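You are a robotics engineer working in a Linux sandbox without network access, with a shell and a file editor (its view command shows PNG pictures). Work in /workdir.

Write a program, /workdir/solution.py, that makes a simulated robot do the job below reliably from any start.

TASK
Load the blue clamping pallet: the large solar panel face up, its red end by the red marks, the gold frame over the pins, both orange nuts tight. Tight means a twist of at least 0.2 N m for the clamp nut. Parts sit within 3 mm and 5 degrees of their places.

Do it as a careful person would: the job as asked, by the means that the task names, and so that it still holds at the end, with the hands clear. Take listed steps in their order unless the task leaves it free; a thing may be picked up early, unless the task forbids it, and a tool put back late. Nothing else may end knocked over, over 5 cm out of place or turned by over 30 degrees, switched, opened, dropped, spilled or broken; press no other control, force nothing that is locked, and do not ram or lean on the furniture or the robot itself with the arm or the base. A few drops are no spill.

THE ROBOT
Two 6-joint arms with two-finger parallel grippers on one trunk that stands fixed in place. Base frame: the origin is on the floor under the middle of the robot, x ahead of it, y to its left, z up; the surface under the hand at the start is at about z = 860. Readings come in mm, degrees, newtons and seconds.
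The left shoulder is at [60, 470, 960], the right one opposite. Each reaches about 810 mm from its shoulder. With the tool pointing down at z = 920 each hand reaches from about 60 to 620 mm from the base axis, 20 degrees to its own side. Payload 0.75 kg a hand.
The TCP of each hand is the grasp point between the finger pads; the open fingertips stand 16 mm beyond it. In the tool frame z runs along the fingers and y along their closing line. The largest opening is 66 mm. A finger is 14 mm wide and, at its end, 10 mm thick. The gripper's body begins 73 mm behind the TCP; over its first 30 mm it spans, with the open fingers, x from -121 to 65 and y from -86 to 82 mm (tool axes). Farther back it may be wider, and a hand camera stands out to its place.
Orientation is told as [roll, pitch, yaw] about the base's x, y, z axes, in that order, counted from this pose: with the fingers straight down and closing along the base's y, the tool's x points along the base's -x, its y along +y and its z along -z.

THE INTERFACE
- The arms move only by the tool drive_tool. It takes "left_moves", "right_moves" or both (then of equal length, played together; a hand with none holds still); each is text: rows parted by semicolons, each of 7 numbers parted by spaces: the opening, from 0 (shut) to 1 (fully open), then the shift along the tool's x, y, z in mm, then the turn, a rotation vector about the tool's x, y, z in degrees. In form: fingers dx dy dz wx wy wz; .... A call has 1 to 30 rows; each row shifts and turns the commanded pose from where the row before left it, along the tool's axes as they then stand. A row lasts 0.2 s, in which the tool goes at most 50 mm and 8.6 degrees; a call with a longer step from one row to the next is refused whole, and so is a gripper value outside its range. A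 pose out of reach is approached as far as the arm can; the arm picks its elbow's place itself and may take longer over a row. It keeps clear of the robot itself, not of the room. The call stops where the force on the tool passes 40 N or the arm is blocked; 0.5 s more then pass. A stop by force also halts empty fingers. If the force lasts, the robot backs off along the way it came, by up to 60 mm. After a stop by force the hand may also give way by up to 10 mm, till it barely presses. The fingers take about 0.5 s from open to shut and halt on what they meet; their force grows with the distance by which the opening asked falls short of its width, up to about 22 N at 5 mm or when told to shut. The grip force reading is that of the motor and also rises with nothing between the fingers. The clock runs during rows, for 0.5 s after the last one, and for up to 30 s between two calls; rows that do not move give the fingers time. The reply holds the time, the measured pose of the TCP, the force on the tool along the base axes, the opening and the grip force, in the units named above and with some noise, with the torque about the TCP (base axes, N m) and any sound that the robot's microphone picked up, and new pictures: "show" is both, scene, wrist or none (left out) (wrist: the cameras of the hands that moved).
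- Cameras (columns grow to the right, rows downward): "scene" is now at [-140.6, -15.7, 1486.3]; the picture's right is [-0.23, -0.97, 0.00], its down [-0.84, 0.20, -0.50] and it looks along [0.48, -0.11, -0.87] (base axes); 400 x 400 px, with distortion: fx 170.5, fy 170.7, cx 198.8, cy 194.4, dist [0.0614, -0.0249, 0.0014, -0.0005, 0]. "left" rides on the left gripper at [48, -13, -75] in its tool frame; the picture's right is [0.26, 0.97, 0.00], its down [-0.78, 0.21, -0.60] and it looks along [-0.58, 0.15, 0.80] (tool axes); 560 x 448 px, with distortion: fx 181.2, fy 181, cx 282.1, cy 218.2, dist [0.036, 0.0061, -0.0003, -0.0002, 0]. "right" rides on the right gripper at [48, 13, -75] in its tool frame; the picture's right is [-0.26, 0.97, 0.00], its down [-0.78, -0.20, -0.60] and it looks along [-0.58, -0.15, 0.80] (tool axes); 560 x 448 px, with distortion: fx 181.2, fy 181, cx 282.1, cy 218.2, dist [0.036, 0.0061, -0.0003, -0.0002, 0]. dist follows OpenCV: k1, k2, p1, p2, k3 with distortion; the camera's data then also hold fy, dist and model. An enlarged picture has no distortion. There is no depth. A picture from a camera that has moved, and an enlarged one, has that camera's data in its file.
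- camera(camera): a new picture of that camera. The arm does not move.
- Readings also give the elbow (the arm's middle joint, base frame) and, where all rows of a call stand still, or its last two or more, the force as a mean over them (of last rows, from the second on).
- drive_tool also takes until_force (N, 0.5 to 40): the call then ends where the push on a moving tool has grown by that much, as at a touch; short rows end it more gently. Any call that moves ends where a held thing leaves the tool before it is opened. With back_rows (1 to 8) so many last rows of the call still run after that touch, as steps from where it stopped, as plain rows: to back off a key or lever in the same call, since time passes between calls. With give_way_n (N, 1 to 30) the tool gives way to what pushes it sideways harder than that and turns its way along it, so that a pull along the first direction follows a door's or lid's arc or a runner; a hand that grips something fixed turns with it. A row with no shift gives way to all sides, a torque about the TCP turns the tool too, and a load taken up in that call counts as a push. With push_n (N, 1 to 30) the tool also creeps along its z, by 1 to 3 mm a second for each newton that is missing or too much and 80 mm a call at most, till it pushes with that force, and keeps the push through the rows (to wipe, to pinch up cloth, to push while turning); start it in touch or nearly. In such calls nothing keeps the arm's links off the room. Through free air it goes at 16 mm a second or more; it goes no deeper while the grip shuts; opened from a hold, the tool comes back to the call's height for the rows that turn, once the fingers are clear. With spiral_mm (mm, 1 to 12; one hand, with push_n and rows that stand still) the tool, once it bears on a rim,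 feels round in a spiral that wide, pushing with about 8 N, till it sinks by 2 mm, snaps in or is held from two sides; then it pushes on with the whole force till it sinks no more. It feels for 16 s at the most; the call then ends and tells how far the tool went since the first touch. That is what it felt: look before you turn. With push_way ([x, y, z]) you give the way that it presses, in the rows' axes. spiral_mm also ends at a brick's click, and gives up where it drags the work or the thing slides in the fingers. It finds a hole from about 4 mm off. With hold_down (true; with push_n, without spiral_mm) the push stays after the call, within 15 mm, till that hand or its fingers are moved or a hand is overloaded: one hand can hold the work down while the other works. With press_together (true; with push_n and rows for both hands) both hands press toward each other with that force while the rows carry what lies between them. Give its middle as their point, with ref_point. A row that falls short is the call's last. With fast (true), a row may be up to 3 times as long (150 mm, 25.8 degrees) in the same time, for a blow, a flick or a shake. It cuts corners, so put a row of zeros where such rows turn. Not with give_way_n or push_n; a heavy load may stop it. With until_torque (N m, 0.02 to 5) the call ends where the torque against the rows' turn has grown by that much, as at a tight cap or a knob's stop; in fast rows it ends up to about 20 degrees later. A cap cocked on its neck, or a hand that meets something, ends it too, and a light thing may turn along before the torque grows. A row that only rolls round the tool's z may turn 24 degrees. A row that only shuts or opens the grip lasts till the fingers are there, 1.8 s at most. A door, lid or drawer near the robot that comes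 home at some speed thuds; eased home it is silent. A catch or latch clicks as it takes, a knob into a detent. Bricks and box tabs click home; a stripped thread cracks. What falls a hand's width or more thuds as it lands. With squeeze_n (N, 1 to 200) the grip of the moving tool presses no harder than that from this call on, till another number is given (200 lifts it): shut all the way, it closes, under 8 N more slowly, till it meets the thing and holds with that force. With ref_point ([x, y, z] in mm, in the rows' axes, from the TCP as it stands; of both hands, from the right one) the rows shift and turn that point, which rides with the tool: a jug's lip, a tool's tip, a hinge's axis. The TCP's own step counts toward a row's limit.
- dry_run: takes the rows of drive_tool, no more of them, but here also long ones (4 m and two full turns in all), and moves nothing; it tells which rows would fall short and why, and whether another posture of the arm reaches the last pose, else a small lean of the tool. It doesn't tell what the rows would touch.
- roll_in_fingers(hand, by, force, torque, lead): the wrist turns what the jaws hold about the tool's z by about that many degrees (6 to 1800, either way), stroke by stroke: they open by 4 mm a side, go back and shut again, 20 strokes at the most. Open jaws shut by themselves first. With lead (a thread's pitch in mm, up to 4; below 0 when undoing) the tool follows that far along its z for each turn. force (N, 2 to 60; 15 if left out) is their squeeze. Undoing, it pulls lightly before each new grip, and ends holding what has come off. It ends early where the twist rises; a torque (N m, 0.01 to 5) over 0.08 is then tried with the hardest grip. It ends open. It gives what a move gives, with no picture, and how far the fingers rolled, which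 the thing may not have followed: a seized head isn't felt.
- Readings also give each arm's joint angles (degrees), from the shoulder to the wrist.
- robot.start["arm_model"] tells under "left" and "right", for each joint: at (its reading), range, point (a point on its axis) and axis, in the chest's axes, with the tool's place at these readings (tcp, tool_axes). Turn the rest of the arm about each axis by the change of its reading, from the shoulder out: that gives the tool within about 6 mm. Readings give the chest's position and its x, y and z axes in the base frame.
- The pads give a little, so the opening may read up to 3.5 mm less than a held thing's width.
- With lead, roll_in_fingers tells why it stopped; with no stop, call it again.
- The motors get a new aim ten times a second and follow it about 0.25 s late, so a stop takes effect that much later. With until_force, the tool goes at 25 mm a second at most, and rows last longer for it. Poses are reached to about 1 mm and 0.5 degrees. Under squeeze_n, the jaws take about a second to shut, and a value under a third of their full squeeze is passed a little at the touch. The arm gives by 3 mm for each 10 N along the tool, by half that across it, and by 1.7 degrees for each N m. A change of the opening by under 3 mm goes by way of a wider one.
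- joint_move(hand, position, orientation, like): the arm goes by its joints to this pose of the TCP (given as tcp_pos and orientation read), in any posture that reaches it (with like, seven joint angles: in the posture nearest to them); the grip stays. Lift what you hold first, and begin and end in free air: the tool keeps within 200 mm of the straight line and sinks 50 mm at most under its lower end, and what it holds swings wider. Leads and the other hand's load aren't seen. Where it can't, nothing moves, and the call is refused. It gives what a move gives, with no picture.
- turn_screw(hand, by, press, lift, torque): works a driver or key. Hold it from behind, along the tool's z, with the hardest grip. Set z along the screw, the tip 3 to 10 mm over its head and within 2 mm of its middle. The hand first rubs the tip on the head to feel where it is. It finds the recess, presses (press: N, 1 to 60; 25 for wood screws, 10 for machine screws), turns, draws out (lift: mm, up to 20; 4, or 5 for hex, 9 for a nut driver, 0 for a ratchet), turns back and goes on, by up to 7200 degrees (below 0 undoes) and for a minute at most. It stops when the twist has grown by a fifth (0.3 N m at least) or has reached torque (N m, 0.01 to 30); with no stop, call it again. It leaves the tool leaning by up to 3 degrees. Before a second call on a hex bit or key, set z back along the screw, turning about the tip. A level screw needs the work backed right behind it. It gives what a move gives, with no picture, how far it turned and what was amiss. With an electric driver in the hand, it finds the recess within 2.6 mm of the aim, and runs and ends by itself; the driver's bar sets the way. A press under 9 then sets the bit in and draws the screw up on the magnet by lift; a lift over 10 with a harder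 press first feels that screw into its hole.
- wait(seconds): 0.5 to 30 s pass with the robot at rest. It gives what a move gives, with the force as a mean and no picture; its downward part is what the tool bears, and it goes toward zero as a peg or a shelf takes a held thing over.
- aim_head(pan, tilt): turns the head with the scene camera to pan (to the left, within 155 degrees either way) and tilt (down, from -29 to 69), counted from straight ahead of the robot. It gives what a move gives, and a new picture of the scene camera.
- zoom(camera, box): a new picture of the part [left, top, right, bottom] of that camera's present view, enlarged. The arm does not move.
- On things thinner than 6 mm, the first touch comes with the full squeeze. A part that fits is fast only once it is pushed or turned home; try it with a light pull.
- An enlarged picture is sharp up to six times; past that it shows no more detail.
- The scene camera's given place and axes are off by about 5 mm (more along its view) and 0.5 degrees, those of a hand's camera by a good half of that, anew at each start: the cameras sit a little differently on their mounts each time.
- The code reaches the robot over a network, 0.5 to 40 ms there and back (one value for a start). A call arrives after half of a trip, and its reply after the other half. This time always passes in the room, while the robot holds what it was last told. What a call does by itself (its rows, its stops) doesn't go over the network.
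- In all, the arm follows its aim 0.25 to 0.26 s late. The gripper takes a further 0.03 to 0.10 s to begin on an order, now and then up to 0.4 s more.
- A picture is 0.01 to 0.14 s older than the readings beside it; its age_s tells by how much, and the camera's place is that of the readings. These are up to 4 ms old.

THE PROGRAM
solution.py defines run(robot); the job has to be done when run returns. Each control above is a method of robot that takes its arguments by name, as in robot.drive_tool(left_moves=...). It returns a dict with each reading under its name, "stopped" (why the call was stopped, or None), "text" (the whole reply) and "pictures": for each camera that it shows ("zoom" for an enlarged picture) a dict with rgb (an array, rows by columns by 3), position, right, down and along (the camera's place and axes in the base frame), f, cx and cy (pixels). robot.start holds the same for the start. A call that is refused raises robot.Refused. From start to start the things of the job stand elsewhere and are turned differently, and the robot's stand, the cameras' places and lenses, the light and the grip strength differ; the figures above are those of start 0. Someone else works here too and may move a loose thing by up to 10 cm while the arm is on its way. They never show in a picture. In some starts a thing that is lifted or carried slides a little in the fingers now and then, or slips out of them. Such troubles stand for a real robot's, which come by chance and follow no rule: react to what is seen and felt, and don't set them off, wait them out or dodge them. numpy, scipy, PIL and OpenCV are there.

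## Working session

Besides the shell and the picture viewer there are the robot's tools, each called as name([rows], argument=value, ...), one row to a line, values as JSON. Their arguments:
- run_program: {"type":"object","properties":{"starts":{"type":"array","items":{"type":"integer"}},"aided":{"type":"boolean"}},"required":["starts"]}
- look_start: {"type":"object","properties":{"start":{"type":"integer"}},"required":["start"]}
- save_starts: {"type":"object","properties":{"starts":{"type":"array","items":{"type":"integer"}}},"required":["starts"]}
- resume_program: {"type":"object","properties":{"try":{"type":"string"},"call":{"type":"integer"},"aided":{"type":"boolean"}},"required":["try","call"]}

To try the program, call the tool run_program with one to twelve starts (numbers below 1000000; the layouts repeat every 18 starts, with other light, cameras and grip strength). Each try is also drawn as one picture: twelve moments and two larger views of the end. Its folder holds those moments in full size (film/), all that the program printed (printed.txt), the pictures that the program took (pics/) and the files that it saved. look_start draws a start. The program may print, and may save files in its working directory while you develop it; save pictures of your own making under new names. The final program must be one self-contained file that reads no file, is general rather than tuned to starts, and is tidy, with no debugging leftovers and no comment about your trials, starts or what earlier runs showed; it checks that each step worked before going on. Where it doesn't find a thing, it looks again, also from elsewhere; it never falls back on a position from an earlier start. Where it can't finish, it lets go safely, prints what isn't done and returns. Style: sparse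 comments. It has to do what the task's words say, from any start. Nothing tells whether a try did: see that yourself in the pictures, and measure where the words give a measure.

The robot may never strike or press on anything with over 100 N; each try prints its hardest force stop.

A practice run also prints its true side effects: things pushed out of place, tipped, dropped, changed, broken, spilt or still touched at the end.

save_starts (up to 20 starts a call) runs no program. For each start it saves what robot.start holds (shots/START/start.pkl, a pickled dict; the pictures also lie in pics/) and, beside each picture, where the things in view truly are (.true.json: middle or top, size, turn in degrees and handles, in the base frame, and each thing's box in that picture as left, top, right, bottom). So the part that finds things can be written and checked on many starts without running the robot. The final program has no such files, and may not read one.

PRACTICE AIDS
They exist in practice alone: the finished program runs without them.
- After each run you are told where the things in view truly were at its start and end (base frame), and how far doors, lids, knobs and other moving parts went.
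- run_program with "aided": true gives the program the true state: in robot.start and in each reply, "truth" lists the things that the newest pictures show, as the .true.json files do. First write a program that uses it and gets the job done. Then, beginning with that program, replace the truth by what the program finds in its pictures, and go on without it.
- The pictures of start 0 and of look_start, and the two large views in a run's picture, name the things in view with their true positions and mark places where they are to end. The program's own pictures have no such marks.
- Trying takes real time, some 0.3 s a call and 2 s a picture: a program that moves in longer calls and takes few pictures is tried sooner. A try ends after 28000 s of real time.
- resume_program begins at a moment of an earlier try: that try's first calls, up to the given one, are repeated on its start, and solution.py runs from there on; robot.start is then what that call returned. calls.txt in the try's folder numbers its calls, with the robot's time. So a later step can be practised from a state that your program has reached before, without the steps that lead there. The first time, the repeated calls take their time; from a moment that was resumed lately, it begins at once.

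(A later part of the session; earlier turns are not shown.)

```bash
cd /workdir && cat src/a_geom.py src/b_vision.py
```

```text
"""Load the clamping pallet: solar panel, clamp frame, two nuts."""
import contextlib
import copy
import itertools

import cv2
import numpy as np
from scipy.spatial.transform import Rotation

TABLE = 860.0
TIP = 16.0
OPENING = 66.0
SIDE = {"left": 1, "right": -1}
DOWN = np.diag([-1.0, 1.0, -1.0])


class Trouble(Exception):
    pass


# ---------------------------------------------------------------- geometry

def turn(vec):
    return Rotation.from_rotvec(vec, degrees=True).as_matrix()


def rotvec(R):
    return Rotation.from_matrix(R[:3, :3]).as_rotvec(degrees=True)


def pose(p=(0, 0, 0), R=None):
    T = np.eye(4)
    T[:3, 3] = p
    if R is not None:
        T[:3, :3] = R
    return T


def flat(x, y, z, yaw=0.0):
    return pose((x, y, z), turn((0, 0, yaw)))


def flats(places):
    """Poses on the table from an array of (x, y, yaw)."""
    T = np.tile(flat(0, 0, TABLE), places.shape[:-1] + (1, 1))
    cos, sin = np.cos(np.radians(places[..., 2])), np.sin(np.radians(places[..., 2]))
    T[..., 0, 0], T[..., 0, 1], T[..., 1, 0], T[..., 1, 1], T[..., :2, 3] = cos, -sin, sin, cos, places[..., :2]
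    return T


def place_of(T):
    return np.r_[T[:2, 3], yaw_of(T)]


def twist(v):
    return pose(v[:3], turn(v[3:]))


def untwist(T):
    return np.r_[T[:3, 3], rotvec(T)]


def inv(T):
    return pose(-T[:3, :3].T @ T[:3, 3], T[:3, :3].T)


def carry(T, points):
    return np.asarray(points, float) @ T[:3, :3].T + T[:3, 3]


def carry_all(poses, points):
    return points @ np.swapaxes(poses[..., :3, :3], -1, -2) + poses[..., None, :3, 3]


def shifted(T, by):
    return pose(T[:3, 3] + by, T[:3, :3])


def yaw_of(T):
    return np.degrees(np.arctan2(T[1, 0], T[0, 0]))


def tilt_of(T):
    return np.degrees(np.arccos(np.clip(T[2, 2], -1, 1)))


def wrap(angle):
    return (angle + 180) % 360 - 180


def excess(value, limit):
    return np.maximum(value - limit, 0)


def unit(v):
    return v / np.maximum(np.linalg.norm(v, axis=-1, keepdims=True), 1e-9)


def corners(box):
    return np.array(list(itertools.product(box[0:2], box[2:4], box[4:6])), float)


# ---------------------------------------------------------------- shapes of the parts

BLUE, CELLS, RED, GOLD, ORANGE, COPPER, DARK, GREY, OTHER, UNSURE = range(10)
# For each colour, a mix of red, green and blue that rises where that colour begins.
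TONES = np.array([(-1, 0, 1), (-1, 0, 1), (1, -1, 0), (0.5, 0.5, -1), (1, -1, 0), (0, 1, -1), (-0.3, -0.4, -0.3), (-0.3, -0.4, -0.3)])


class Shape:
    """Coloured boxes (x0, x1, y0, y1, z0, z1, colour), with z = 0 at the part's underside."""

    def __init__(self, boxes, colours):
        self.boxes = np.array(boxes, float)
        self.colours = colours
        self.solids = [corners(b) for b in self.boxes]
        self.corners = np.vstack(self.solids)
        points, ways = [], []
        for box in self.boxes[self.boxes[:, 6] != UNSURE]:
            c = corners(box)
            for a, b in itertools.combinations(c, 2):
                length = np.linalg.norm(b - a)
                if np.count_nonzero(b - a) == 1 and length > 4:
                    steps = np.linspace(1.2, length - 1.2, int(length / 1.5))
                    points += [a + (b - a) * s / length for s in steps]
                    ways += [(b - a) / length] * len(steps)
        self.points, self.ways = np.array(points), np.array(ways)

    def face_along(self, eye, rays):
        """The colour that each ray meets first; plus a half on a side wall."""
        rays = np.where(np.abs(rays) < 1e-9, 1e-9, rays)[:, None]
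        eye = np.atleast_2d(eye)[:, None]
        a, b = (self.boxes[:, 0:6:2] - eye) / rays, (self.boxes[:, 1:6:2] - eye) / rays
        slabs = np.minimum(a, b)
        enter = np.where(slabs.max(2) > np.maximum(a, b).min(2), np.inf, slabs.max(2))
        first = enter.argmin(1)
        wall = slabs[np.arange(len(first)), first].argmax(1) < 2
        return np.where(np.isfinite(enter.min(1)), self.boxes[first, 6] + 0.5 * wall, OTHER)

    def outline(self, eye):
        """Edge points of the top faces seen from the eye, each with its direction into a known colour, and that colour."""
        rays = self.points - eye
        across = unit(np.cross(unit(rays), self.ways))
        seen = [self.face_along(eye, rays + across * s) for s in (-1.0, -0.004, 0.004, 1.0)]
        keep = (seen[0] == seen[1]) & (seen[2] == seen[3]) & (seen[1] != seen[2])
        keep &= (np.maximum(seen[1], seen[2]) < UNSURE) & np.isin(np.minimum(seen[1], seen[2]), self.colours)
        inward = np.where((seen[1] < seen[2])[:, None], -across, across)
        return self.points[keep], self.ways[keep], inward[keep], np.minimum(seen[1], seen[2])[keep].astype(int)

    def plan(self, points):
        eyes = np.c_[points, np.full(len(points), 100.0)]
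        return self.face_along(eyes, np.tile([0, 0, -1.0], (len(points), 1))).astype(int)


class Disc:
    """An upright knurled cylinder with a bore."""

    colours = (ORANGE,)

    def __init__(self, radius, foot, height):
        self.radius, self.foot, self.height = radius, foot, height
        self.boxes = np.array([(-radius, radius, -radius, radius, 0, height, ORANGE)])
        a = np.radians(np.arange(0, 360, 2.5))
        self.ring = np.c_[np.cos(a), np.sin(a), 0 * a]
        self.corners = np.vstack([self.ring[::9] * radius + (0, 0, z) for z in (0, height)])
        self.solids = [self.corners]

    def outline(self, eye):
        near = self.ring @ eye > self.radius
        points = self.ring * self.radius + np.outer(np.where(near, self.foot, self.height), (0, 0, 1))
        ways = np.cross((0, 0, 1), self.ring)
        across = unit(np.cross(points - eye, ways))
        inward = across * np.sign((across * ((0, 0, self.height / 2) - points)).sum(1))[:, None]
        return points, ways, inward, np.full(len(points), ORANGE)

    def plan(self, points):
        return np.where(np.linalg.norm(points, axis=1) < self.radius + 1, ORANGE, OTHER)


def mirrored(box, x=True, y=True):
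    return [(*sorted((box[0] * i, box[1] * i)), *sorted((box[2] * j, box[3] * j)), *box[4:])
            for i in ((1, -1) if x else (1,)) for j in ((1, -1) if y else (1,))]


STUD_X, STUD_TOP, PAD_TOP, FRAME_TOP = 61.4, 36.0, 18.0, 29.0
KEY = (48.2, 18.0)
PALLET_BOXES = (
    [(-77.85, 77.85, -42.3, 42.3, 0, 10, BLUE), (-33.95, 33.95, -16.95, 16.95, 10, 18, OTHER), (44.5, 52, 14, 22, 10, 28, UNSURE)]
    + mirrored((-52.4, -29.9, 30.95, 40.8, 10, 10.1, RED), x=False)
    + mirrored((40.9, 44.1, -29, 29, 10, 19, OTHER), y=False) + mirrored((26.1, 44.1, 25.9, 29, 10, 19, OTHER))
    + mirrored((40.4, 44.6, -29.5, 29.5, 18, 21, UNSURE), y=False) + mirrored((25.6, 44.6, 25.4, 29.5, 18, 21, UNSURE))
    + mirrored((53, 70, -8.5, 8.5, 10, 21, UNSURE), y=False) + mirrored((57.5, 65.5, -4, 4, 20, 37, UNSURE), y=False))
NUT_COVER = mirrored((48, 75, -13.5, 13.5, 29, 48, UNSURE), y=False)
FRAME_BOXES = mirrored((39.67, 73.85, -27.8, 27.8, 0, 8, GOLD), y=False) + mirrored((-39.67, 39.67, 20.17, 27.8, 0, 8, GOLD), x=False)
SEATED_FRAME = [(*box[:4], 21, 29, GOLD) for box in FRAME_BOXES] + [(-40, 40, -25, 25, 18, 21, OTHER)]
PALLET = Shape(PALLET_BOXES, (BLUE, RED))
PALLET_WITH_FRAME = Shape(PALLET_BOXES + SEATED_FRAME + NUT_COVER, (GOLD, BLUE, RED))
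FRAME = Shape(FRAME_BOXES, (GOLD,))
PANEL = Shape([(-39.9, 39.9, -24.9, 24.9, 0, 3, OTHER), (-31.2, 31.2, -22.15, 22.15, 3, 3.01, CELLS), (-39.9, -32.3, -24.9, 24.9, 3, 3.01, RED)]
              + mirrored((33.75, 38.65, -9.1, 9.1, 3, 3.02, COPPER), y=False), (CELLS, RED, COPPER))
RIBS = mirrored((-70, 70, 22, 28, 4, 14, UNSURE), x=False)
BOARD = Shape([(-74.8, 74.8, -49.8, 49.8, 0, 4, GREY)], (GREY,))
NUT = Disc(12.75, 4.0, 14.0)

# One finger, from its tip: along the tool's x, outward from its inner face, along the tool's z.
FINGER_TIP = np.array([(8.3, 0, 0), (-1.9, 0, 0), (8.3, 1.4, 0), (-10.9, 2.5, -30), (14.4, 2.5, -30), (14.4, 14.5, -30)])
FINGER_HULLS = [np.vstack([FINGER_TIP, [(-17, 4, -47), (18, 4, -44), (18, 20, -44), (-17, 20, -47)]]),
                np.array([(x, y, z) for y in (3, 23) for x, z in ((18, -41), (25, -45), (29, -52), (26, -64), (-22, -64), (-17, -45))]),
                corners((-22, 24, 3, 24, -80, -62))]


def pallet_with_panel(x, y):
    return Shape([*PALLET_BOXES, *(PANEL.boxes + (x, x, y, y, PAD_TOP, PAD_TOP, 0))], (BLUE, CELLS, RED))


# ---------------------------------------------------------------- pictures

def camera_pose(pic):
    axes = np.c_[pic["right"], pic["down"], pic["along"]]
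    return pose(pic["position"], Rotation.from_matrix(axes).as_matrix())


class View:
    """A picture with its colour masks; `at` is the camera's pose in the frame that things are sought in."""

    def __init__(self, pic, at):
        self.pic, self.at = pic, at
        self.rgb = pic["rgb"].astype(np.float32)
        few = self.rgb[::4, ::4].reshape(-1, 3)
        grey = few[(few.max(1) < 1.45 * few.min(1)) & (few.max(1) < 245) & (few.min(1) > 50)]
        if len(grey) > 200:
            self.rgb /= np.median(grey / grey.mean(1, keepdims=True), 0)
        r, g, b = np.log(cv2.GaussianBlur(self.rgb, (0, 0), 0.7) + 12).transpose(2, 0, 1)
        u, v = r - g, g - b
        light = self.rgb.max(2) / np.percentile(few.max(1), 90)
        self.masks = {BLUE: (u + v < -0.42) & (v < -0.1), CELLS: (u + v < -0.22) & (v < -0.13), RED: (u > 0.4) & (v < 0.3 * u),
                      GOLD: (u < 0.36) & (v > 0.5), ORANGE: (u > 0.3) & (v > 0.28),
                      COPPER: (u < 0.45) & (u + v > 0.28) & (v > 0.16), DARK: light < 0.4,
                      GREY: (light > 0.22) & (light < 0.6) & (np.abs(u) < 0.15) & (np.abs(v) < 0.15)}
        self.hidden = np.zeros(light.shape, np.uint8)

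    def project(self, points):
        return project(self.pic, carry(inv(self.at), points))

    def without(self, solids):
        """The same view with these convex solids masked."""
        view = copy.copy(self)
        view.hidden = self.hidden.copy()
        for points in solids:
            hull = cv2.convexHull(np.round(np.clip(self.project(points), -5000, 5000)).astype(np.int32))
            cv2.fillConvexPoly(view.hidden, hull, 1)
            cv2.polylines(view.hidden, [hull], True, 1, 2 * int(1.5 + self.pic["f"] / 200))
        return view

    def sample(self, image, uv, outside=0.0):
        uv = uv.astype(np.float32)
        return cv2.remap(np.asarray(image, np.float32), uv[..., 0], uv[..., 1], cv2.INTER_LINEAR,
                         borderMode=cv2.BORDER_CONSTANT, borderValue=outside)

    def colour_at(self, points):
        uv = self.project(points)[None]
        seen = self.sample(self.hidden, uv, 1.0)[0] == 0
        return self.sample(self.rgb, uv)[0][seen]

    def edges(self, uv, inward, colours, reach):
        """How far along `inward` the colour begins, to a fraction of a pixel; nan where no edge shows."""
        steps = np.arange(-reach - 3, reach + 3.1, 0.5)
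        line = uv[:, None] + inward[:, None] * steps[:, None]
        tone = np.einsum("nkc,nc->nk", self.sample(self.rgb, line), TONES[colours])
        tone[self.sample(self.hidden, line, 1.0) > 0] = np.nan
        rise = np.nan_to_num(tone[:, 9:-3] - tone[:, 3:-9] + 0 * (tone[:, 12:] + tone[:, :-12]))
        least = np.zeros(len(uv))
        for colour in set(colours):
            own = colours == colour
            rise[own] *= self.sample(self.masks[colour], line[own, 10:-2]) > 0.5
            least[own] = max(15.0, 0.4 * np.percentile(rise[own].max(1), 70))
        peak = (rise * (1 - 0.4 * np.abs(steps[6:-6]) / reach)).argmax(1)
        rows = np.arange(len(uv))[:, None]
        near = peak[:, None] + np.arange(1, 11)
        slope = np.nan_to_num(tone[rows, near + 1] - tone[rows, near])
        slope = np.maximum(slope - 0.25 * slope.max(1, keepdims=True), 0)
        offset = (slope * (steps[near] + 0.25)).sum(1) / (slope.sum(1) + 1e-9)
        return np.where(rise[rows[:, 0], peak] > least, offset, np.nan)


def project(pic, points):
    xy = points[..., :2] / np.maximum(points[..., 2:], 1.0)
    if pic.get("dist") is not None:
        r2 = np.minimum((xy ** 2).sum(-1, keepdims=True), 4.0)
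        xy = xy * (1 + pic["dist"][0] * r2 + pic["dist"][1] * r2 ** 2)
    return xy * (pic["f"], pic.get("fy", pic["f"])) + (pic["cx"], pic["cy"])


def match_edges(view, shape, T, reach):
    points, ways, inward, colours = shape.outline(carry(inv(T), view.at[:3, 3]))
    uv = view.project(carry(T, points))
    normal = unit(view.project(carry(T, points + 0.2 * ways)) - uv)[:, ::-1] * (1, -1)
    normal *= np.sign(((view.project(carry(T, points + 0.2 * inward)) - uv) * normal).sum(1))[:, None]
    seen = view.sample(view.hidden, uv[:, None] + normal[:, None] * [[-3], [3]], 1.0).max(1) == 0
    if not seen.any():
        return points[seen], uv[seen], normal[seen], np.zeros(0)
    points, uv, normal = points[seen], uv[seen], normal[seen]
    offset = view.edges(uv, normal, colours[seen], reach)
    return points, uv + normal * offset[:, None], normal, offset


class Fit:
    """The pose of a shape whose outline lies best on the pictures' edges."""

    def __init__(self, views, shape, guess, doubt=(15, 15, 15, 6, 6, 8), reaches=(20, 12, 6, 3, 3)):
        T, stiffness = guess, np.diag(1 / np.square(doubt, dtype=float))
        self.T, self.count, self.share, self.spread = guess, 0, 0.0, np.array(doubt, float)
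        for reach in reaches:
            matches = [(view, *match_edges(view, shape, T, reach)[:3]) for view in views]

            def misses(at):
                return np.concatenate([((v.project(carry(at, p)) - uv) * n).sum(1) for v, p, uv, n in matches])

            if np.isfinite(misses(T)).sum() < 12:
                return
            for width in (1.0, 0.6, 0.35, 0.25):
                miss = misses(T)
                found = np.isfinite(miss)
                slope = np.stack([(misses(T @ twist(0.01 * e)) - miss)[found] / 0.01 for e in np.eye(6)], 1)
                weight = 1 / (1 + (miss[found] / max(0.6, reach * width * 0.6)) ** 2) ** 2 / max(2.0, reach ** 2 / 4)
                normal = slope.T @ (slope * weight[:, None]) + stiffness
                pull = slope.T @ (weight * miss[found]) + stiffness @ untwist(inv(guess) @ T)
                T = T @ twist(-np.linalg.solve(normal, pull))
        good = np.abs(np.nan_to_num(misses(T), nan=99.0)) < max(1.2, views[0].pic["f"] / 250)
        self.T, self.count, self.share = T, int(good.sum()), float(good.mean())
        self.spread = np.sqrt(np.diag(np.linalg.inv(normal)))


def search(views, shape, area, level, yaws=range(0, 360, 5), count=1, cell=2.0):
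    """Best places (score, pose) of a shape lying at `level` within area (x0, x1, y0, y1), by its colours."""
    half = int((np.linalg.norm(shape.corners[:, :2], axis=1).max() + 10) / cell)
    xs, ys = (np.arange(area[k] - half * cell, area[k + 1] + half * cell + 1, cell) for k in (0, 2))
    grid = np.stack(np.meshgrid(*[np.arange(-half, half + 1) * cell] * 2, indexing="ij"), -1)
    plan = shape.plan(grid.reshape(-1, 2)).reshape(grid.shape[:2])
    best = np.full((len(xs) - 2 * half, len(ys) - 2 * half), -9.0)
    best_yaw = np.zeros_like(best)
    layers = []
    for colour, weight in zip(shape.colours, np.array([1.0, 0.4, 0.15]) / sum([1.0, 0.4, 0.15][:len(shape.colours)])):
        top = level + shape.boxes[shape.boxes[:, 6] == colour, 5].max()
        uvs = [view.project(np.stack(np.meshgrid(xs, ys, [top], indexing="ij"), -1)[:, :, 0]) for view in views]
        clear = [1 - view.sample(view.hidden, uv, 1.0) for view, uv in zip(views, uvs)]
        has = sum(c * view.sample(view.masks[colour], uv) for c, view, uv in zip(clear, views, uvs)) / np.maximum(sum(clear), 1)
        body = (plan == colour).astype(np.float32)
        alike = (plan == UNSURE) | (np.maximum(plan, colour) <= CELLS)
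        rim = cv2.dilate(body, np.ones((9, 9))) * (1 - cv2.dilate(body, np.ones((3, 3)))) * ~alike
        body, rim = body * weight / body.sum(), rim * weight / min(body.sum(), 1.4 * rim.sum())
        layers += [(has, 1.3 * body - rim), (np.minimum(sum(clear), 1), -0.3 * body)]
    for yaw in yaws:
        spin = cv2.getRotationMatrix2D((half, half), float(yaw), 1.0)
        score = sum(cv2.matchTemplate(np.float32(image), cv2.warpAffine(np.float32(kernel), spin, kernel.shape), cv2.TM_CCORR)
                    for image, kernel in layers)
        best_yaw[score > best] = yaw
        best = np.maximum(best, score)
    places = []
    for _ in range(count):
        i, j = np.unravel_index(best.argmax(), best.shape)
        places.append((best[i, j], flat(xs[i + half], ys[j + half], level, best_yaw[i, j])))
        gap = int(max(shape.corners[:, 1].max(), 20) / cell)
        best[max(0, i - gap):i + gap + 1, max(0, j - gap):j + gap + 1] = -9
    return places


def finger_points(points, side, width):
    return (points + (0, width / 2, TIP - 0.8)) * (1, side, 1)


class FingerTips:
    """The outlines of both fingertips as the hand's own camera sees them, in the tool frame."""

    def __init__(self, width):
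        rows = []
        for side in (1, -1):
            c = finger_points(FINGER_TIP, side, width)
            for a, b, first, last, n in ((0, 1, 0.15, 0.85, 24), (1, 3, 0.05, 0.8, 30), (2, 5, 0.05, 0.8, 30)):
                rows += [(c[a] + (c[b] - c[a]) * s, unit(c[b] - c[a]), c.mean(0)) for s in np.linspace(first, last, n)]
        self.points, self.ways, self.middles = np.array(rows).transpose(1, 0, 2)

    def outline(self, eye):
        across = unit(np.cross(self.points - eye, self.ways))
        inward = across * np.sign((across * (self.middles - self.points)).sum(1))[:, None]
        return self.points, self.ways, inward, np.full(len(inward), DARK)


def nominal_mount(hand):
    along = unit(np.array([-0.5772, 0.1535 * SIDE[hand], 0.802]))
    right = unit(np.cross(along, (0, 0, 1)))
    return pose((48, -12.75 * SIDE[hand], -75), np.c_[right, np.cross(along, right), along])
```

```bash
cd /workdir && cat src/c_arm.py src/d_2_plan.py; cat dv.py ed.py lg.sh
```

```text
# ---------------------------------------------------------------- the arms

UPPER_ARM, FOREARM, HAND = np.hypot(60, 300), 300.0, 200.0
FLANGE = np.array([[0, 0, 1.0], [0, 1, 0], [-1, 0, 0]])
EASY_STRETCH, FULL_STRETCH = 578.0, 597.0
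CLEAR, CLEAR_OF_CONTROLS = TABLE + 56, TABLE + 98


def shoulder(hand):
    return np.array([60.0, 470 * SIDE[hand], 960])


def forward(hand, q):
    upper = turn((0, 0, q[0])) @ turn((0, q[1], 0))
    fore = upper @ turn((0, q[2], 0))
    last = fore @ Rotation.from_euler("XYX", q[3:], degrees=True).as_matrix()
    return pose(shoulder(hand) + upper @ (60, 0, 300) + fore @ (FOREARM, 0, 0) + last @ (HAND, 0, 0), last @ FLANGE)


def wrist_place(hand, T):
    return T[..., :3, 3] - HAND * T[..., :3, 2] - shoulder(hand)


def arm_slopes(wrist):
    """How steeply the upper arm and the forearm rise, in radians."""
    d = np.minimum(np.linalg.norm(wrist, axis=-1), UPPER_ARM + FOREARM - 3)
    rise = np.arctan2(wrist[..., 2], np.linalg.norm(wrist[..., :2], axis=-1))
    return (rise + np.arccos((UPPER_ARM ** 2 + d ** 2 - FOREARM ** 2) / (2 * UPPER_ARM * d)),
            rise - np.arccos((FOREARM ** 2 + d ** 2 - UPPER_ARM ** 2) / (2 * FOREARM * d)))


def joints_for(hand, T):
    x, y, _ = wrist_place(hand, T)
    upper, fore = arm_slopes(wrist_place(hand, T))
    swing, lift, pitch = np.degrees([np.arctan2(y, x), np.arctan2(300, 60) - upper, -fore])
    wrist = (turn((0, 0, swing)) @ turn((0, pitch, 0))).T @ T[:3, :3] @ FLANGE.T
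    return np.r_[swing, lift, pitch - lift, Rotation.from_matrix(wrist).as_euler("XYX", degrees=True)]


def heading(hand, T):
    """The tool's yaw as (direction of the arm, twist of the wrist against it)."""
    wrist = wrist_place(hand, T)
    swing = np.degrees(np.arctan2(wrist[..., 1], wrist[..., 0]))
    yaw = np.degrees(np.arctan2(-T[..., 1, 0] - T[..., 0, 1], T[..., 1, 1] - T[..., 0, 0]))
    return swing, wrap(yaw - swing)


def overreach(hand, T):
    """How far tool poses lie beyond the arm's easy range; below zero within it. The wrist must stay bent."""
    wrist, along = wrist_place(hand, T), T[..., :3, 2]
    out, stretch = unit(wrist[..., :2]), np.linalg.norm(wrist, axis=-1)
    forward_lean, side_lean = (out * along[..., :2]).sum(-1), out[..., 0] * along[..., 1] - out[..., 1] * along[..., 0]
    slope = arm_slopes(wrist)[1]
    bend = forward_lean * np.sin(slope) - along[..., 2] * np.cos(slope) + 0.8 * np.abs(side_lean)
    return np.max([stretch - EASY_STRETCH, 2 * (np.abs(heading(hand, T)[1]) - 160), -200 * (forward_lean + 0.42), 200 * (0.3 - bend)], 0)


def within_reach(hand, T):
    wrist = wrist_place(hand, T)
    over = excess(np.linalg.norm(wrist[:2]), np.sqrt(FULL_STRETCH ** 2 - wrist[2] ** 2))
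    return shifted(T, np.r_[-over * unit(wrist[:2]), 0])


def softness(hand, q):
    """How far each joint's command must lead it: against gravity, and either way against friction."""
    reach = np.linalg.norm(carry(forward(hand, q), (0, 0, -30))[:2] - shoulder(hand)[:2])
    return np.array([0, -0.003 * reach, -0.3, 0, 0, 0]), np.array([0.12, 0.0018 * reach, 0.35, 0.12, 0.2, 0.12])


def upright(x, y, z, yaw):
    return pose((x, y, z), turn((0, 0, yaw)) @ DOWN)


def raised(T, by):
    return shifted(T, (0, 0, by))


class Arm:
    """One arm. `at` is where the tool really is; `aim` is the commanded pose, in the motors' own reckoning."""

    def __init__(self, robot, hand):
        self.robot, self.hand = robot, hand
        self.offsets = np.zeros(6)
        self.doubt = np.diag(np.square([0.3, 1.0, 1.0, 2.0, 2.0, 3.0]))
        self.mount = nominal_mount(hand)
        self.opening = 1.0
        self.held = self.held_at = None
        self.parked = False
        self.controls = np.inf
        self.trim = np.zeros(6)
        self.idle_torques = [0.05] * 3
        self.reset(robot.start[hand + "_tcp_pos"], 0)

    def reset(self, position, yaw):
        """Go by the joints to an upright pose in the usual posture; the commanded pose is then known."""
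        like = self.robot.start[self.hand + "_joint angles"]
        self.read(self.robot.joint_move(hand=self.hand, position=list(position), orientation=[0, 0, yaw], like=like))
        self.aim = upright(*position, yaw)

    def read(self, reply):
        s = -SIDE[self.hand]
        self.joints = np.array(reply[self.hand + "_joint angles"])[[0, 1, 3, 4, 5, 6]] * (s, 1, 1, s, 1, s) - (0, 0, 90, 0, 0, 0)
        self.at = forward(self.hand, self.joints + self.offsets)
        self.width = reply[self.hand + "_width"]
        self.force = np.array(reply[self.hand + "_ft_force"])
        self.torque = reply[self.hand + "_wrist_torque"][2]
        self.reply = reply

    def sighting(self, T):
        """Where a thing that is now seen at T lies, as a function of the joint offsets."""
        joints, seen = self.joints, inv(self.at) @ T
        return lambda offsets: forward(self.hand, joints + offsets) @ seen

    def correct(self, miss, noise):
        """Change the joint offsets so that miss(offsets) comes nearer to zero, unless it is too large to believe."""
        now = miss(self.offsets)
        slope = np.stack([(miss(self.offsets + 0.01 * e) - now) / 0.01 for e in np.eye(6)], 1)
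        self.doubt += np.eye(6) * 0.03 ** 2
        trust = np.linalg.inv(slope @ self.doubt @ slope.T + np.diag(np.square(noise)))
        if now @ trust @ now < 60:
            gain = self.doubt @ slope.T @ trust
            self.offsets = self.offsets - gain @ now
            self.doubt = self.doubt - gain @ slope @ self.doubt
            self.read(self.reply)

    def level(self, T):
        """Correct the joint offsets by a thing seen at T that lies flat on the table."""
        lies = self.sighting(T)
        self.correct(lambda offsets: np.r_[lies(offsets)[2, 3] - TABLE, np.degrees(lies(offsets)[:2, 2])], (0.6, 0.4, 0.4))
        return lies(self.offsets)

    def send(self, aims, **options):
        """Command these poses one after the other."""
        self.parked = False
        for k in range(0, len(aims), 30):
            rows = []
            for aim in aims[k:k + 30]:
                rows.append(" ".join("%.3f" % v for v in (self.opening, *untwist(inv(self.aim) @ aim))))
                self.aim = aim
            self.read(self.robot.drive_tool(**{self.hand + "_moves": ";".join(rows)}, **options))
            if self.reply["stopped"]:
                note("stopped", self.hand, self.reply["stopped"], self.at[:3, 3], self.force)  # dev
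                self.aim = forward(self.hand, self.joints)
                raise Trouble("the %s arm was stopped: %s" % (self.hand, self.reply["stopped"]))
            if np.linalg.norm(forward(self.hand, self.joints)[:3, 3] - self.aim[:3, 3]) > 50:
                raise Trouble("the %s arm does not follow" % self.hand)

    def go(self, aims, step=40):
        self.send([aim for start, end in zip([self.aim, *aims], aims) for aim in self.way(start, end, step, 8.4)])

    def way(self, start, end, step, angle):
        spin = sum(heading(self.hand, end)) - sum(heading(self.hand, start))
        lean = rotvec((turn((0, 0, spin)) @ start[:3, :3]).T @ end[:3, :3])
        shift = end[:3, 3] - start[:3, 3]
        n = int(max(np.linalg.norm(shift) / step, (abs(spin) + np.linalg.norm(lean)) / angle)) + 1
        return [within_reach(self.hand, pose(start[:3, 3] + shift * t, turn((0, 0, spin * t)) @ start[:3, :3] @ turn(lean * t)))
                for t in np.arange(1, n + 1) / n]

    def joints_at(self, T):
        return joints_for(self.hand, within_reach(self.hand, T)) - self.offsets

    def aim_for(self, q, motion):
        """The command that brings the joints to q when they get there by this motion."""
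        sag, play = softness(self.hand, q)
        return forward(self.hand, q + sag + self.trim + play * np.clip(wrap(motion) / 0.15, -1, 1))

    def move(self, *stops, step=25):
        path = [T for start, end in zip([self.at, *stops], stops) for T in self.way(start, end, step, min(7.0, step / 2))]
        joints = np.array([self.joints, *map(self.joints_at, path)])
        self.trim = np.zeros(6)
        self.go([self.aim_for(q, motion) for q, motion in zip(joints[1:], np.diff(joints, axis=0))])

    def above(self, T, level=None):
        """The pose, raised till the fingers and what they hold are over this level, or clear of all that stands there."""
        points = corners((-7, 7, -43, 43, TIP, TIP))
        if self.held:
            points = np.vstack([points, carry(self.held_at, self.held.shape.corners)])
        points = carry(T, points)
        level = level or (CLEAR_OF_CONTROLS if points[:, 0].max() > self.controls else CLEAR)
        return raised(T, excess(level, points[:, 2].min()))

    def rise(self):
        self.move(self.above(self.at), step=12)

    def hover(self, T):
        self.move(self.above(self.at), self.above(T), step=15 if self.held else 25)

    def nudge(self, target, free=False):
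        """A short move that also makes up for what the last one fell short; in free air that is a lasting error."""
        sag, play = softness(self.hand, self.joints)
        aimed = joints_for(self.hand, self.aim)
        lead = wrap(aimed - self.joints) - sag
        self.trim = np.clip(self.trim, lead - play, lead + play)
        if free:
            self.aim, self.trim = forward(self.hand, aimed - self.trim), np.zeros(6)
        q = self.joints_at(target)
        self.go([self.aim_for(q, q - self.joints)], 10)

    def lack(self, target):
        return np.r_[target[:3, 3] - self.at[:3, 3], rotvec(target[:3, :3] @ self.at[:3, :3].T)]

    def lower(self, target, above=0.0, feel=0.0):
        """Come down in steps to `above` the target, keeping over it. Tells whether something was touched,
        which is expected only in the last `feel` mm."""
        friction = 4.0
        for _ in range(45):
            lack = self.lack(target)
            height, aside = -lack[2] - above, np.linalg.norm(lack[:2])
            note("   low", lack, self.force, self.trim) if LOUD else 0  # dev
            if self.force[2] > friction + (4.5 if height < feel else 12):
                return True
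            if height < 0.6:
                return False
            drop = float(np.clip(height / 3, 1.3, 9)) * (0.4 if aside > 1 + height / 5 else 1)
            before = self.at[2, 3]
            self.nudge(raised(target, above + height - drop), height > feel and self.force[2] < friction + 2)
            if before - self.at[2, 3] > 0.7 * drop:
                friction = np.clip(self.force[2], friction, friction + 1)
        return True

    def bear(self, depth=0.0):
        """Let the tool float where it is, or bear down by a command so many mm deeper."""
        self.trim = np.zeros(6)
        self.go([raised(self.aim_for(self.joints, np.zeros(6)), -depth)], 10)

    def roll(self, by, sink=0.0):
        n = int(abs(by) / 21) + 1
        self.send([self.aim @ flat(0, 0, sink * k / n, by * k / n) for k in range(1, n + 1)])

    def fingers(self, width):
        self.opening = float(np.clip(width / OPENING, 0, 1))
        self.go([self.aim] * 3)

    def park(self):
        if not self.parked:
            self.opening, position, yaw = 1.0, (300, 440 * SIDE[self.hand], 1080), -20 * SIDE[self.hand]
            try:
                self.move(raised(self.at, excess(TABLE + 110, self.at[2, 3])), upright(*position, yaw))
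            except Trouble:
                self.reset(position, yaw)
            self.parked = True

    def view(self, points=None):
        """The hand camera's picture with the fingers masked; with points, enlarged round them."""
        if points is None:
            pic = self.robot.camera(camera=self.hand)["pictures"][self.hand]
        else:
            whole = self.robot.start["pictures"][self.hand]
            box = box_round(whole, project(whole, carry(inv(self.at @ self.mount), points)), 3.5)
            pic = self.robot.zoom(camera=self.hand, box=box)["pictures"]["zoom"]
        fingers = [carry(self.at, finger_points(hull, side, self.width)) for side in (1, -1) for hull in FINGER_HULLS]
        view = View(pic, self.at @ self.mount).without(fingers)
        VIEWS.append(dict(pic=pic, at=view.at, tool=self.at, hidden=view.hidden, w=self.width, h=self.hand, fits=[]))  # dev
        return view

    def find_camera(self):
        """Where the camera sits on the hand, from its picture of the open fingertips. Tells how well they showed."""
        pic = self.robot.zoom(camera=self.hand, box=[170, 120, 390, 295])["pictures"]["zoom"]
        view, tips = View(pic, nominal_mount(self.hand)), FingerTips(self.width)
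        fit = max((Fit([view], tips, pose((x, y, 0)), (4, 4, 4, 0.2, 0.2, 0.2), (25, 12, 6, 3, 3))
                   for x in (-8, -4, 0, 4, 8) for y in (-5, 0, 5)), key=lambda f: f.count)
        note("camera", self.hand, (inv(fit.T) @ view.at)[:3, 3], fit.share)  # dev
        return fit.share, inv(fit.T) @ view.at


def box_round(pic, uv, most):
    size = np.array(pic["rgb"].shape[1::-1])
    low, high = np.clip(uv.min(0), 0, size), np.clip(uv.max(0), 0, size)
    span = size * np.clip(((high - low + 12) / size).max(), 1 / most, 1)
    corner = np.clip((low + high - span) / 2, 0, size - span)
    return [int(round(v)) for v in (*corner, *(corner + span))]


# ---------------------------------------------------------------- choosing grips and moves

BARRED = 1000.0
SPARE = 12.0
BRACES = np.array([flat(0, 0, 0, flip) @ grip_pose(0, 4, 4, 0, 52, 0) for flip in (0, -20, 20, -36, 36)])
BODY = np.array([(x, y * side, -73.0) for x, y in ((-121, 30), (-38, 86), (32, 86), (65, 28)) for side in (1, -1)])


def bar(over):
    return np.where(over > 0, BARRED + 10 * over, 0)


class Planner:
    """Costs come as arrays over (..., hand, grip); BARRED or more means that it cannot be done."""

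    def __init__(self, bench):
        self.bench = bench

    def strain(self, tools, spare=0.0):
        """The cost of tool poses, by the arm's reach and by the room under the gripper's body."""
        body = carry_all(tools, BODY)
        floor = TABLE + np.interp(body[..., 0] - self.bench.front, (270, 280, 310, 320), (38, 66, 66, 88))
        overs = [np.maximum(overreach(hand, tools) + spare, 2 * (floor - body[..., 2]).max(-1)) for hand in SIDE]
        return np.stack([bar(over) + 0.2 * excess(over, -25) for over in overs], -2)

    def taking(self, part):
        """The cost of gripping a part where it lies, with the things round it in the fingers' way."""
        lowest = carry(part.T, part.shape.corners)[:, 2].min() - TABLE
        tools = raised(part.T, -lowest if lowest < 2.5 else 0) @ part.grips
        across = np.linspace(part.width / 2 + 2, part.opening / 2 + 10, 6)
        tips = carry_all(tools, np.array([(x, y, TIP) for x in (-7, 0, 7) for y in (*across, *-across)]))
        others = [p for p in self.bench.parts if p.T is not None and p is not part and (p.seat is None or part is not self.bench.pallet)]
        rise = np.max([TABLE - tips[..., 2]] + [p.depth(tips) for p in others], (0, 2))
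        return self.strain(tools) + bar(rise - part.slack) + 4 * np.clip(rise, -2, 3) + 8 + 60 * np.abs(tools[:, 2, 1]) + part.costs

    def bracing(self, nut, poses, spare=0.0):
        """The cost of steadying the pallet against a nut's twist; the hand must come from its own side."""
        tools = poses[..., None, :, :] @ braces(nut)
        across = np.stack([-SIDE[hand] * tools[..., 1, 2] for hand in SIDE], -2)
        return self.strain(tools, spare) + bar(100 * (0.5 - across)) - 20 * (across - 0.8) + (0, 5, 5, 14, 14)

    def seating(self, part, pallet, grips):
        """The cost of holding a part in its seat, with the pallet where it is or at supposed poses."""
        poses, spare = (self.bench.pallet.T, 0) if pallet is None else (pallet, SPARE)
        if part.down:
            tools = (poses @ part.seat)[..., None, :, :] @ part.grips[grips]
            facing = np.sign(part.seat[0, 3]) * part.grips[grips, 0, 0]
            return self.strain(tools, spare) + bar(facing - 0.1) + self.bracing(part, poses, spare).min(-1, keepdims=True)[..., ::-1, :]
        if part in self.bench.nuts:
            tools = [(poses @ seat)[..., None, :, :] @ part.grips[part.seating] for seat in self.bench.open_seats(part)]
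            return sum(self.strain(each, spare).min(-1, keepdims=True) for each in tools)
        return self.strain((poses @ part.seats[0])[..., None, :, :] @ part.grips[grips], spare)

    def loading(self, part, pallet=None, lies=None):
        """The cost of bringing a part to its seat with one of its seating grips; `lies` are supposed poses of it."""
        if lies is not None:
            grips = part.seating[np.abs(part.grips[part.seating, 2, 1]) < 0.01]
            return self.strain(lies[:, None] @ part.grips[grips], SPARE) + part.costs[grips] + self.seating(part, None, grips)
        if part.seat is not None and pallet is not None:
            return self.seating(part, pallet, part.seating)
        take = self.taking(part)[:, part.seating]
        few = np.arange(len(part.seating)) if pallet is None else np.unique(take.argsort()[:, :30])
        return take[:, few] + self.seating(part, pallet, part.seating[few])

    def gap(self, part, places, *ignored):
        """The free room round a part at these places."""
        bench, poses = self.bench, flats(places.reshape(-1, 3))
        middle = np.abs(poses[:, 0, 3] - bench.front - BENCH_DEPTH / 2)
        along, across = (np.abs(poses[:, :2, :2]) @ part.half).T
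        gap = np.minimum(BENCH_DEPTH / 2 + 8 - middle - along, poses[:, 1, 3] - across - bench.right)
        for other in bench.loose(part, *ignored):
            near = np.linalg.norm(poses[:, :2, 3] - other.T[:2, 3], axis=1) < np.hypot(*part.half) + np.hypot(*other.half) + 40
            if near.any():
                gap[near] = np.minimum(gap[near], room(part.half, poses[near], other.footprint()))
        return gap.reshape(places.shape[:-1])

    def free_places(self, part, dragged=False, turning=True):
        """Places that the part can be brought to, each with a cost for its distance and its lack of room."""
        start, front = place_of(part.T), self.bench.front
        turns = [0] if part in self.bench.nuts or not turning else range(-105, 106, 15) if dragged else range(-180, 180, 20)
        xs, ys = np.arange(front + 25, front + BENCH_DEPTH, 10), np.arange(self.bench.right + 25, 400, 10)
        goals = np.array(list(itertools.product(xs, ys, start[2] + np.array(turns))))
        margin = 14 if dragged and turning else 18
        goals = goals[self.gap(part, goals) > margin]
        if dragged:
            under = [other for other in self.bench.loose(part) if room(part.half, part.T[None], other.footprint())[0] < -4]
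            least = min(margin, self.gap(part, start, *under) - 2)
            for t in np.arange(1, 10) / 10:
                goals = goals[self.gap(part, start + (goals - start) * t, *under) > least]
        gap = self.gap(part, goals)
        return goals, 0.03 * np.linalg.norm(goals - start, axis=1) + 0.3 * excess(40, gap) + 3 * excess(21, gap)

    def best_move(self, part, outlook):
        """The move of a part after which `outlook` of its pose is lowest: (cost, hand, grip, place)."""
        dragged = part.dragged and part.T[2, 3] < TABLE + 5
        goals, cost = self.free_places(part, dragged)
        taking = self.taking(part)
        tried = np.unique(taking.argsort()[:, :20])
        tools = flats(goals)[:, None] @ part.grips[tried]
        grips = taking[:, tried] + self.strain(tools, SPARE / 2)
        for k, hand in enumerate(SIDE):
            spin = sum(heading(hand, tools)) - sum(heading(hand, part.T @ part.grips[tried]))
            grips[:, k] += BARRED * (dragged & (np.abs(spin - goals[:, 2:] + yaw_of(part.T)) > 90))
        able = grips.min((1, 2), initial=np.inf) < BARRED
        if not able.any():
            return np.inf, None, None, None
        goals, grips = goals[able], grips[able]
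        total = grips + (cost[able] + outlook(flats(goals)))[:, None, None]
        goal, hand, grip = np.unravel_index(np.where(grips < BARRED, total, np.inf).argmin(), total.shape)
        return total[goal, hand, grip], list(SIDE)[hand], tried[grip], goals[goal]

    def next_move(self, part, later):
        """What to move so that a part can be loaded: (thing, hand, grip, place), or None where no grip helps."""
        pallet = self.bench.pallet

        def ahead(poses=None):
            return 0.02 * sum(cheapest(self.loading(other, poses)) for other in later)

        def part_move():
            return (*self.best_move(part, lambda poses: cheapest(self.loading(part, lies=poses)) + ahead()), part)

        def making_room(poses):
            totals, stands = np.full(len(poses), np.inf), pallet.T
            useful = np.flatnonzero(cheapest(self.seating(part, poses, part.seating)) < BARRED)
            for k in useful[::len(useful) // 25 + 1]:
                pallet.T = poses[k]
                totals[k] = part_move()[0]
            pallet.T = stands
            return totals

        moves = [(*self.best_move(pallet, lambda poses: cheapest(self.loading(part, poses)) + ahead(poses)), pallet)]
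        if part.seat is None:
            moves.append(part_move())
            if min(move[0] for move in moves) >= BARRED:
                moves.append((*self.best_move(pallet, making_room), pallet))
        cost, hand, grip, place, thing = min(moves, key=lambda move: move[0])
        note("PLAN", part.name, np.array([m[0] for m in moves]))  # dev
        nearer = cost < self.loading(part).min() + ahead() and (part.seat is not None or self.taking(part).min() < BARRED)
        return (thing, hand, grip, place) if cost < BARRED or nearer else None

    def best_place(self, part, hand, grip):
        """Where to lay down a part that this hand holds by this grip."""
        goals, cost = self.free_places(part)
        if not len(goals):
            raise Trouble("there is no room for the %s" % part.name)
        strain = self.strain(flats(goals)[:, None] @ grip, SPARE / 2)[:, list(SIDE).index(hand), 0]
        return goals[(cost + strain + 9 * strain * (strain >= BARRED) + cheapest(self.loading(part, lies=flats(goals)))).argmin()]

    def best_slide(self, part):
        """How to draw a part that no grip fits to the nearest place where one does: (hand, the tool's lean, way)."""
        goals, cost = self.free_places(part, dragged=True, turning=False)
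        cost = 5 * cost + cheapest(self.strain(flats(goals)[:, None] @ part.grips, 2 * SPARE) + part.costs)
        ways = np.c_[goals[:, :2] - part.T[:2, 3], np.zeros(len(goals))]
        options = []
        for (k, hand), lean in itertools.product(enumerate(SIDE), (0, 15, 25, 33)):
            tools = np.tile(touch_pose(part, hand, lean), (len(ways) + 1, 1, 1))
            tools[1:, :3, 3] += ways
            strain = self.strain(tools, SPARE / 2)[k]
            options += [(total, hand, lean, way) for total, way in zip(cost + strain[0] + strain[1:] + lean / 2, ways)
                        if total < BARRED and np.linalg.norm(way) > 10]
        if not options:
            raise Trouble("the %s cannot be brought to the pallet" % part.name)
        return min(options, key=lambda option: option[0])[1:]


def braces(nut):
    """Tool poses on the pallet that straddle the other nut and lean well away from this one."""
    return flat(-nut.seat[0, 3], 0, FRAME_TOP, 0 if nut.seat[0, 3] > 0 else 180) @ BRACES


def touch_pose(part, hand, lean):
    """The shut fingertips on the middle of a part, pointing away from the shoulder."""
    x, y, z = carry(part.T, (0, 0, part.middle))
    return flat(x, y, z, np.degrees(np.arctan2(y - shoulder(hand)[1], x - shoulder(hand)[0]))) @ grip_pose(0, 0, 0, 0, lean, 0)


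def cheapest(cost):
    return cost.min((-2, -1))
import pickle,json,sys,time,glob
for _f in ['a_geom','b_vision','c_arm','dev_note']+sorted(f.split('/')[-1][:-3] for f in glob.glob('/workdir/src/d_*.py')):
    exec(compile(open(f'/workdir/src/{_f}.py').read(),_f,'exec'))
from mont import mont
def draw(view,items,scale=1):
    im=np.clip(view.rgb[...,::-1],0,255).astype(np.uint8).copy()
    im[view.hidden>0]=(im[view.hidden>0]*.8+np.array([40,0,40])).astype(np.uint8)
    if scale!=1: im=cv2.resize(im,None,fx=scale,fy=scale,interpolation=cv2.INTER_CUBIC)
    for shape,T,*hid in items:
        v=copy.copy(view)
        if hid: v.hidden=hid[0]
        p,uv,n,off=match_edges(v,shape,T,3)
        for q,o in zip(view.project(carry(T,p)),off):
            cv2.circle(im,tuple(int(round(v)) for v in (q+.5)*scale-.5),1,(0,255,0) if abs(o)<1.2 else (0,255,255) if np.isfinite(o) else (0,0,255),-1)
    return im
def rundir(run):
    g=glob.glob(f'/workdir/runs/{run}') or sorted(glob.glob(f'/workdir/runs/{run}*'));return g[0]
def views(run):
    out=[]
    for d in pickle.load(open(rundir(run)+'/views.pkl','rb')):
        v=View(d['pic'],d['at']);v.hidden=d['hidden'];v.d=d;out.append(v)
    return out
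def calls(run): return pickle.load(open(rundir(run)+'/calls.pkl','rb'))
def up(im): return im[::-1,::-1].copy()
def sub(f,a,b):
    f={'g':'src/a_geom.py','v':'src/b_vision.py','a':'src/c_arm.py','s':'src/d_1_scene.py','p':'src/d_2_plan.py','j':'src/d_3_job.py'}.get(f,f)
    s=open(f).read(); assert s.count(a)==1,(f,s.count(a),a[:80]); open(f,'w').write(s.replace(a,b))
def between(f,a,b,new):
    f={'g':'src/a_geom.py','v':'src/b_vision.py','a':'src/c_arm.py','s':'src/d_1_scene.py','p':'src/d_2_plan.py','j':'src/d_3_job.py'}.get(f,f)
    s=open(f).read(); assert s.count(a)==1,(f,s.count(a),a); i=s.index(a); j=s.index(b,i+len(a)) if b else len(s)
    open(f,'w').write(s[:i]+new+s[j:])
#!/bin/bash
# lg.sh RUN [from to] : the log without fits; with a range, in full
d=$(ls -d /workdir/runs/$1* | head -1)
if [ -z "$2" ]; then grep -v "seek\|  fit\|twist\|regrip\|  down\|  shut\|  held\|camera" $d/log.txt | cut -c1-170
else awk -v a=$2 -v b=$3 '{n=substr($1,2)+0; if(n>=a&&n<=b) print}' $d/log.txt | sed 's/array//g; s/  */ /g' | cut -c1-190; fi
```

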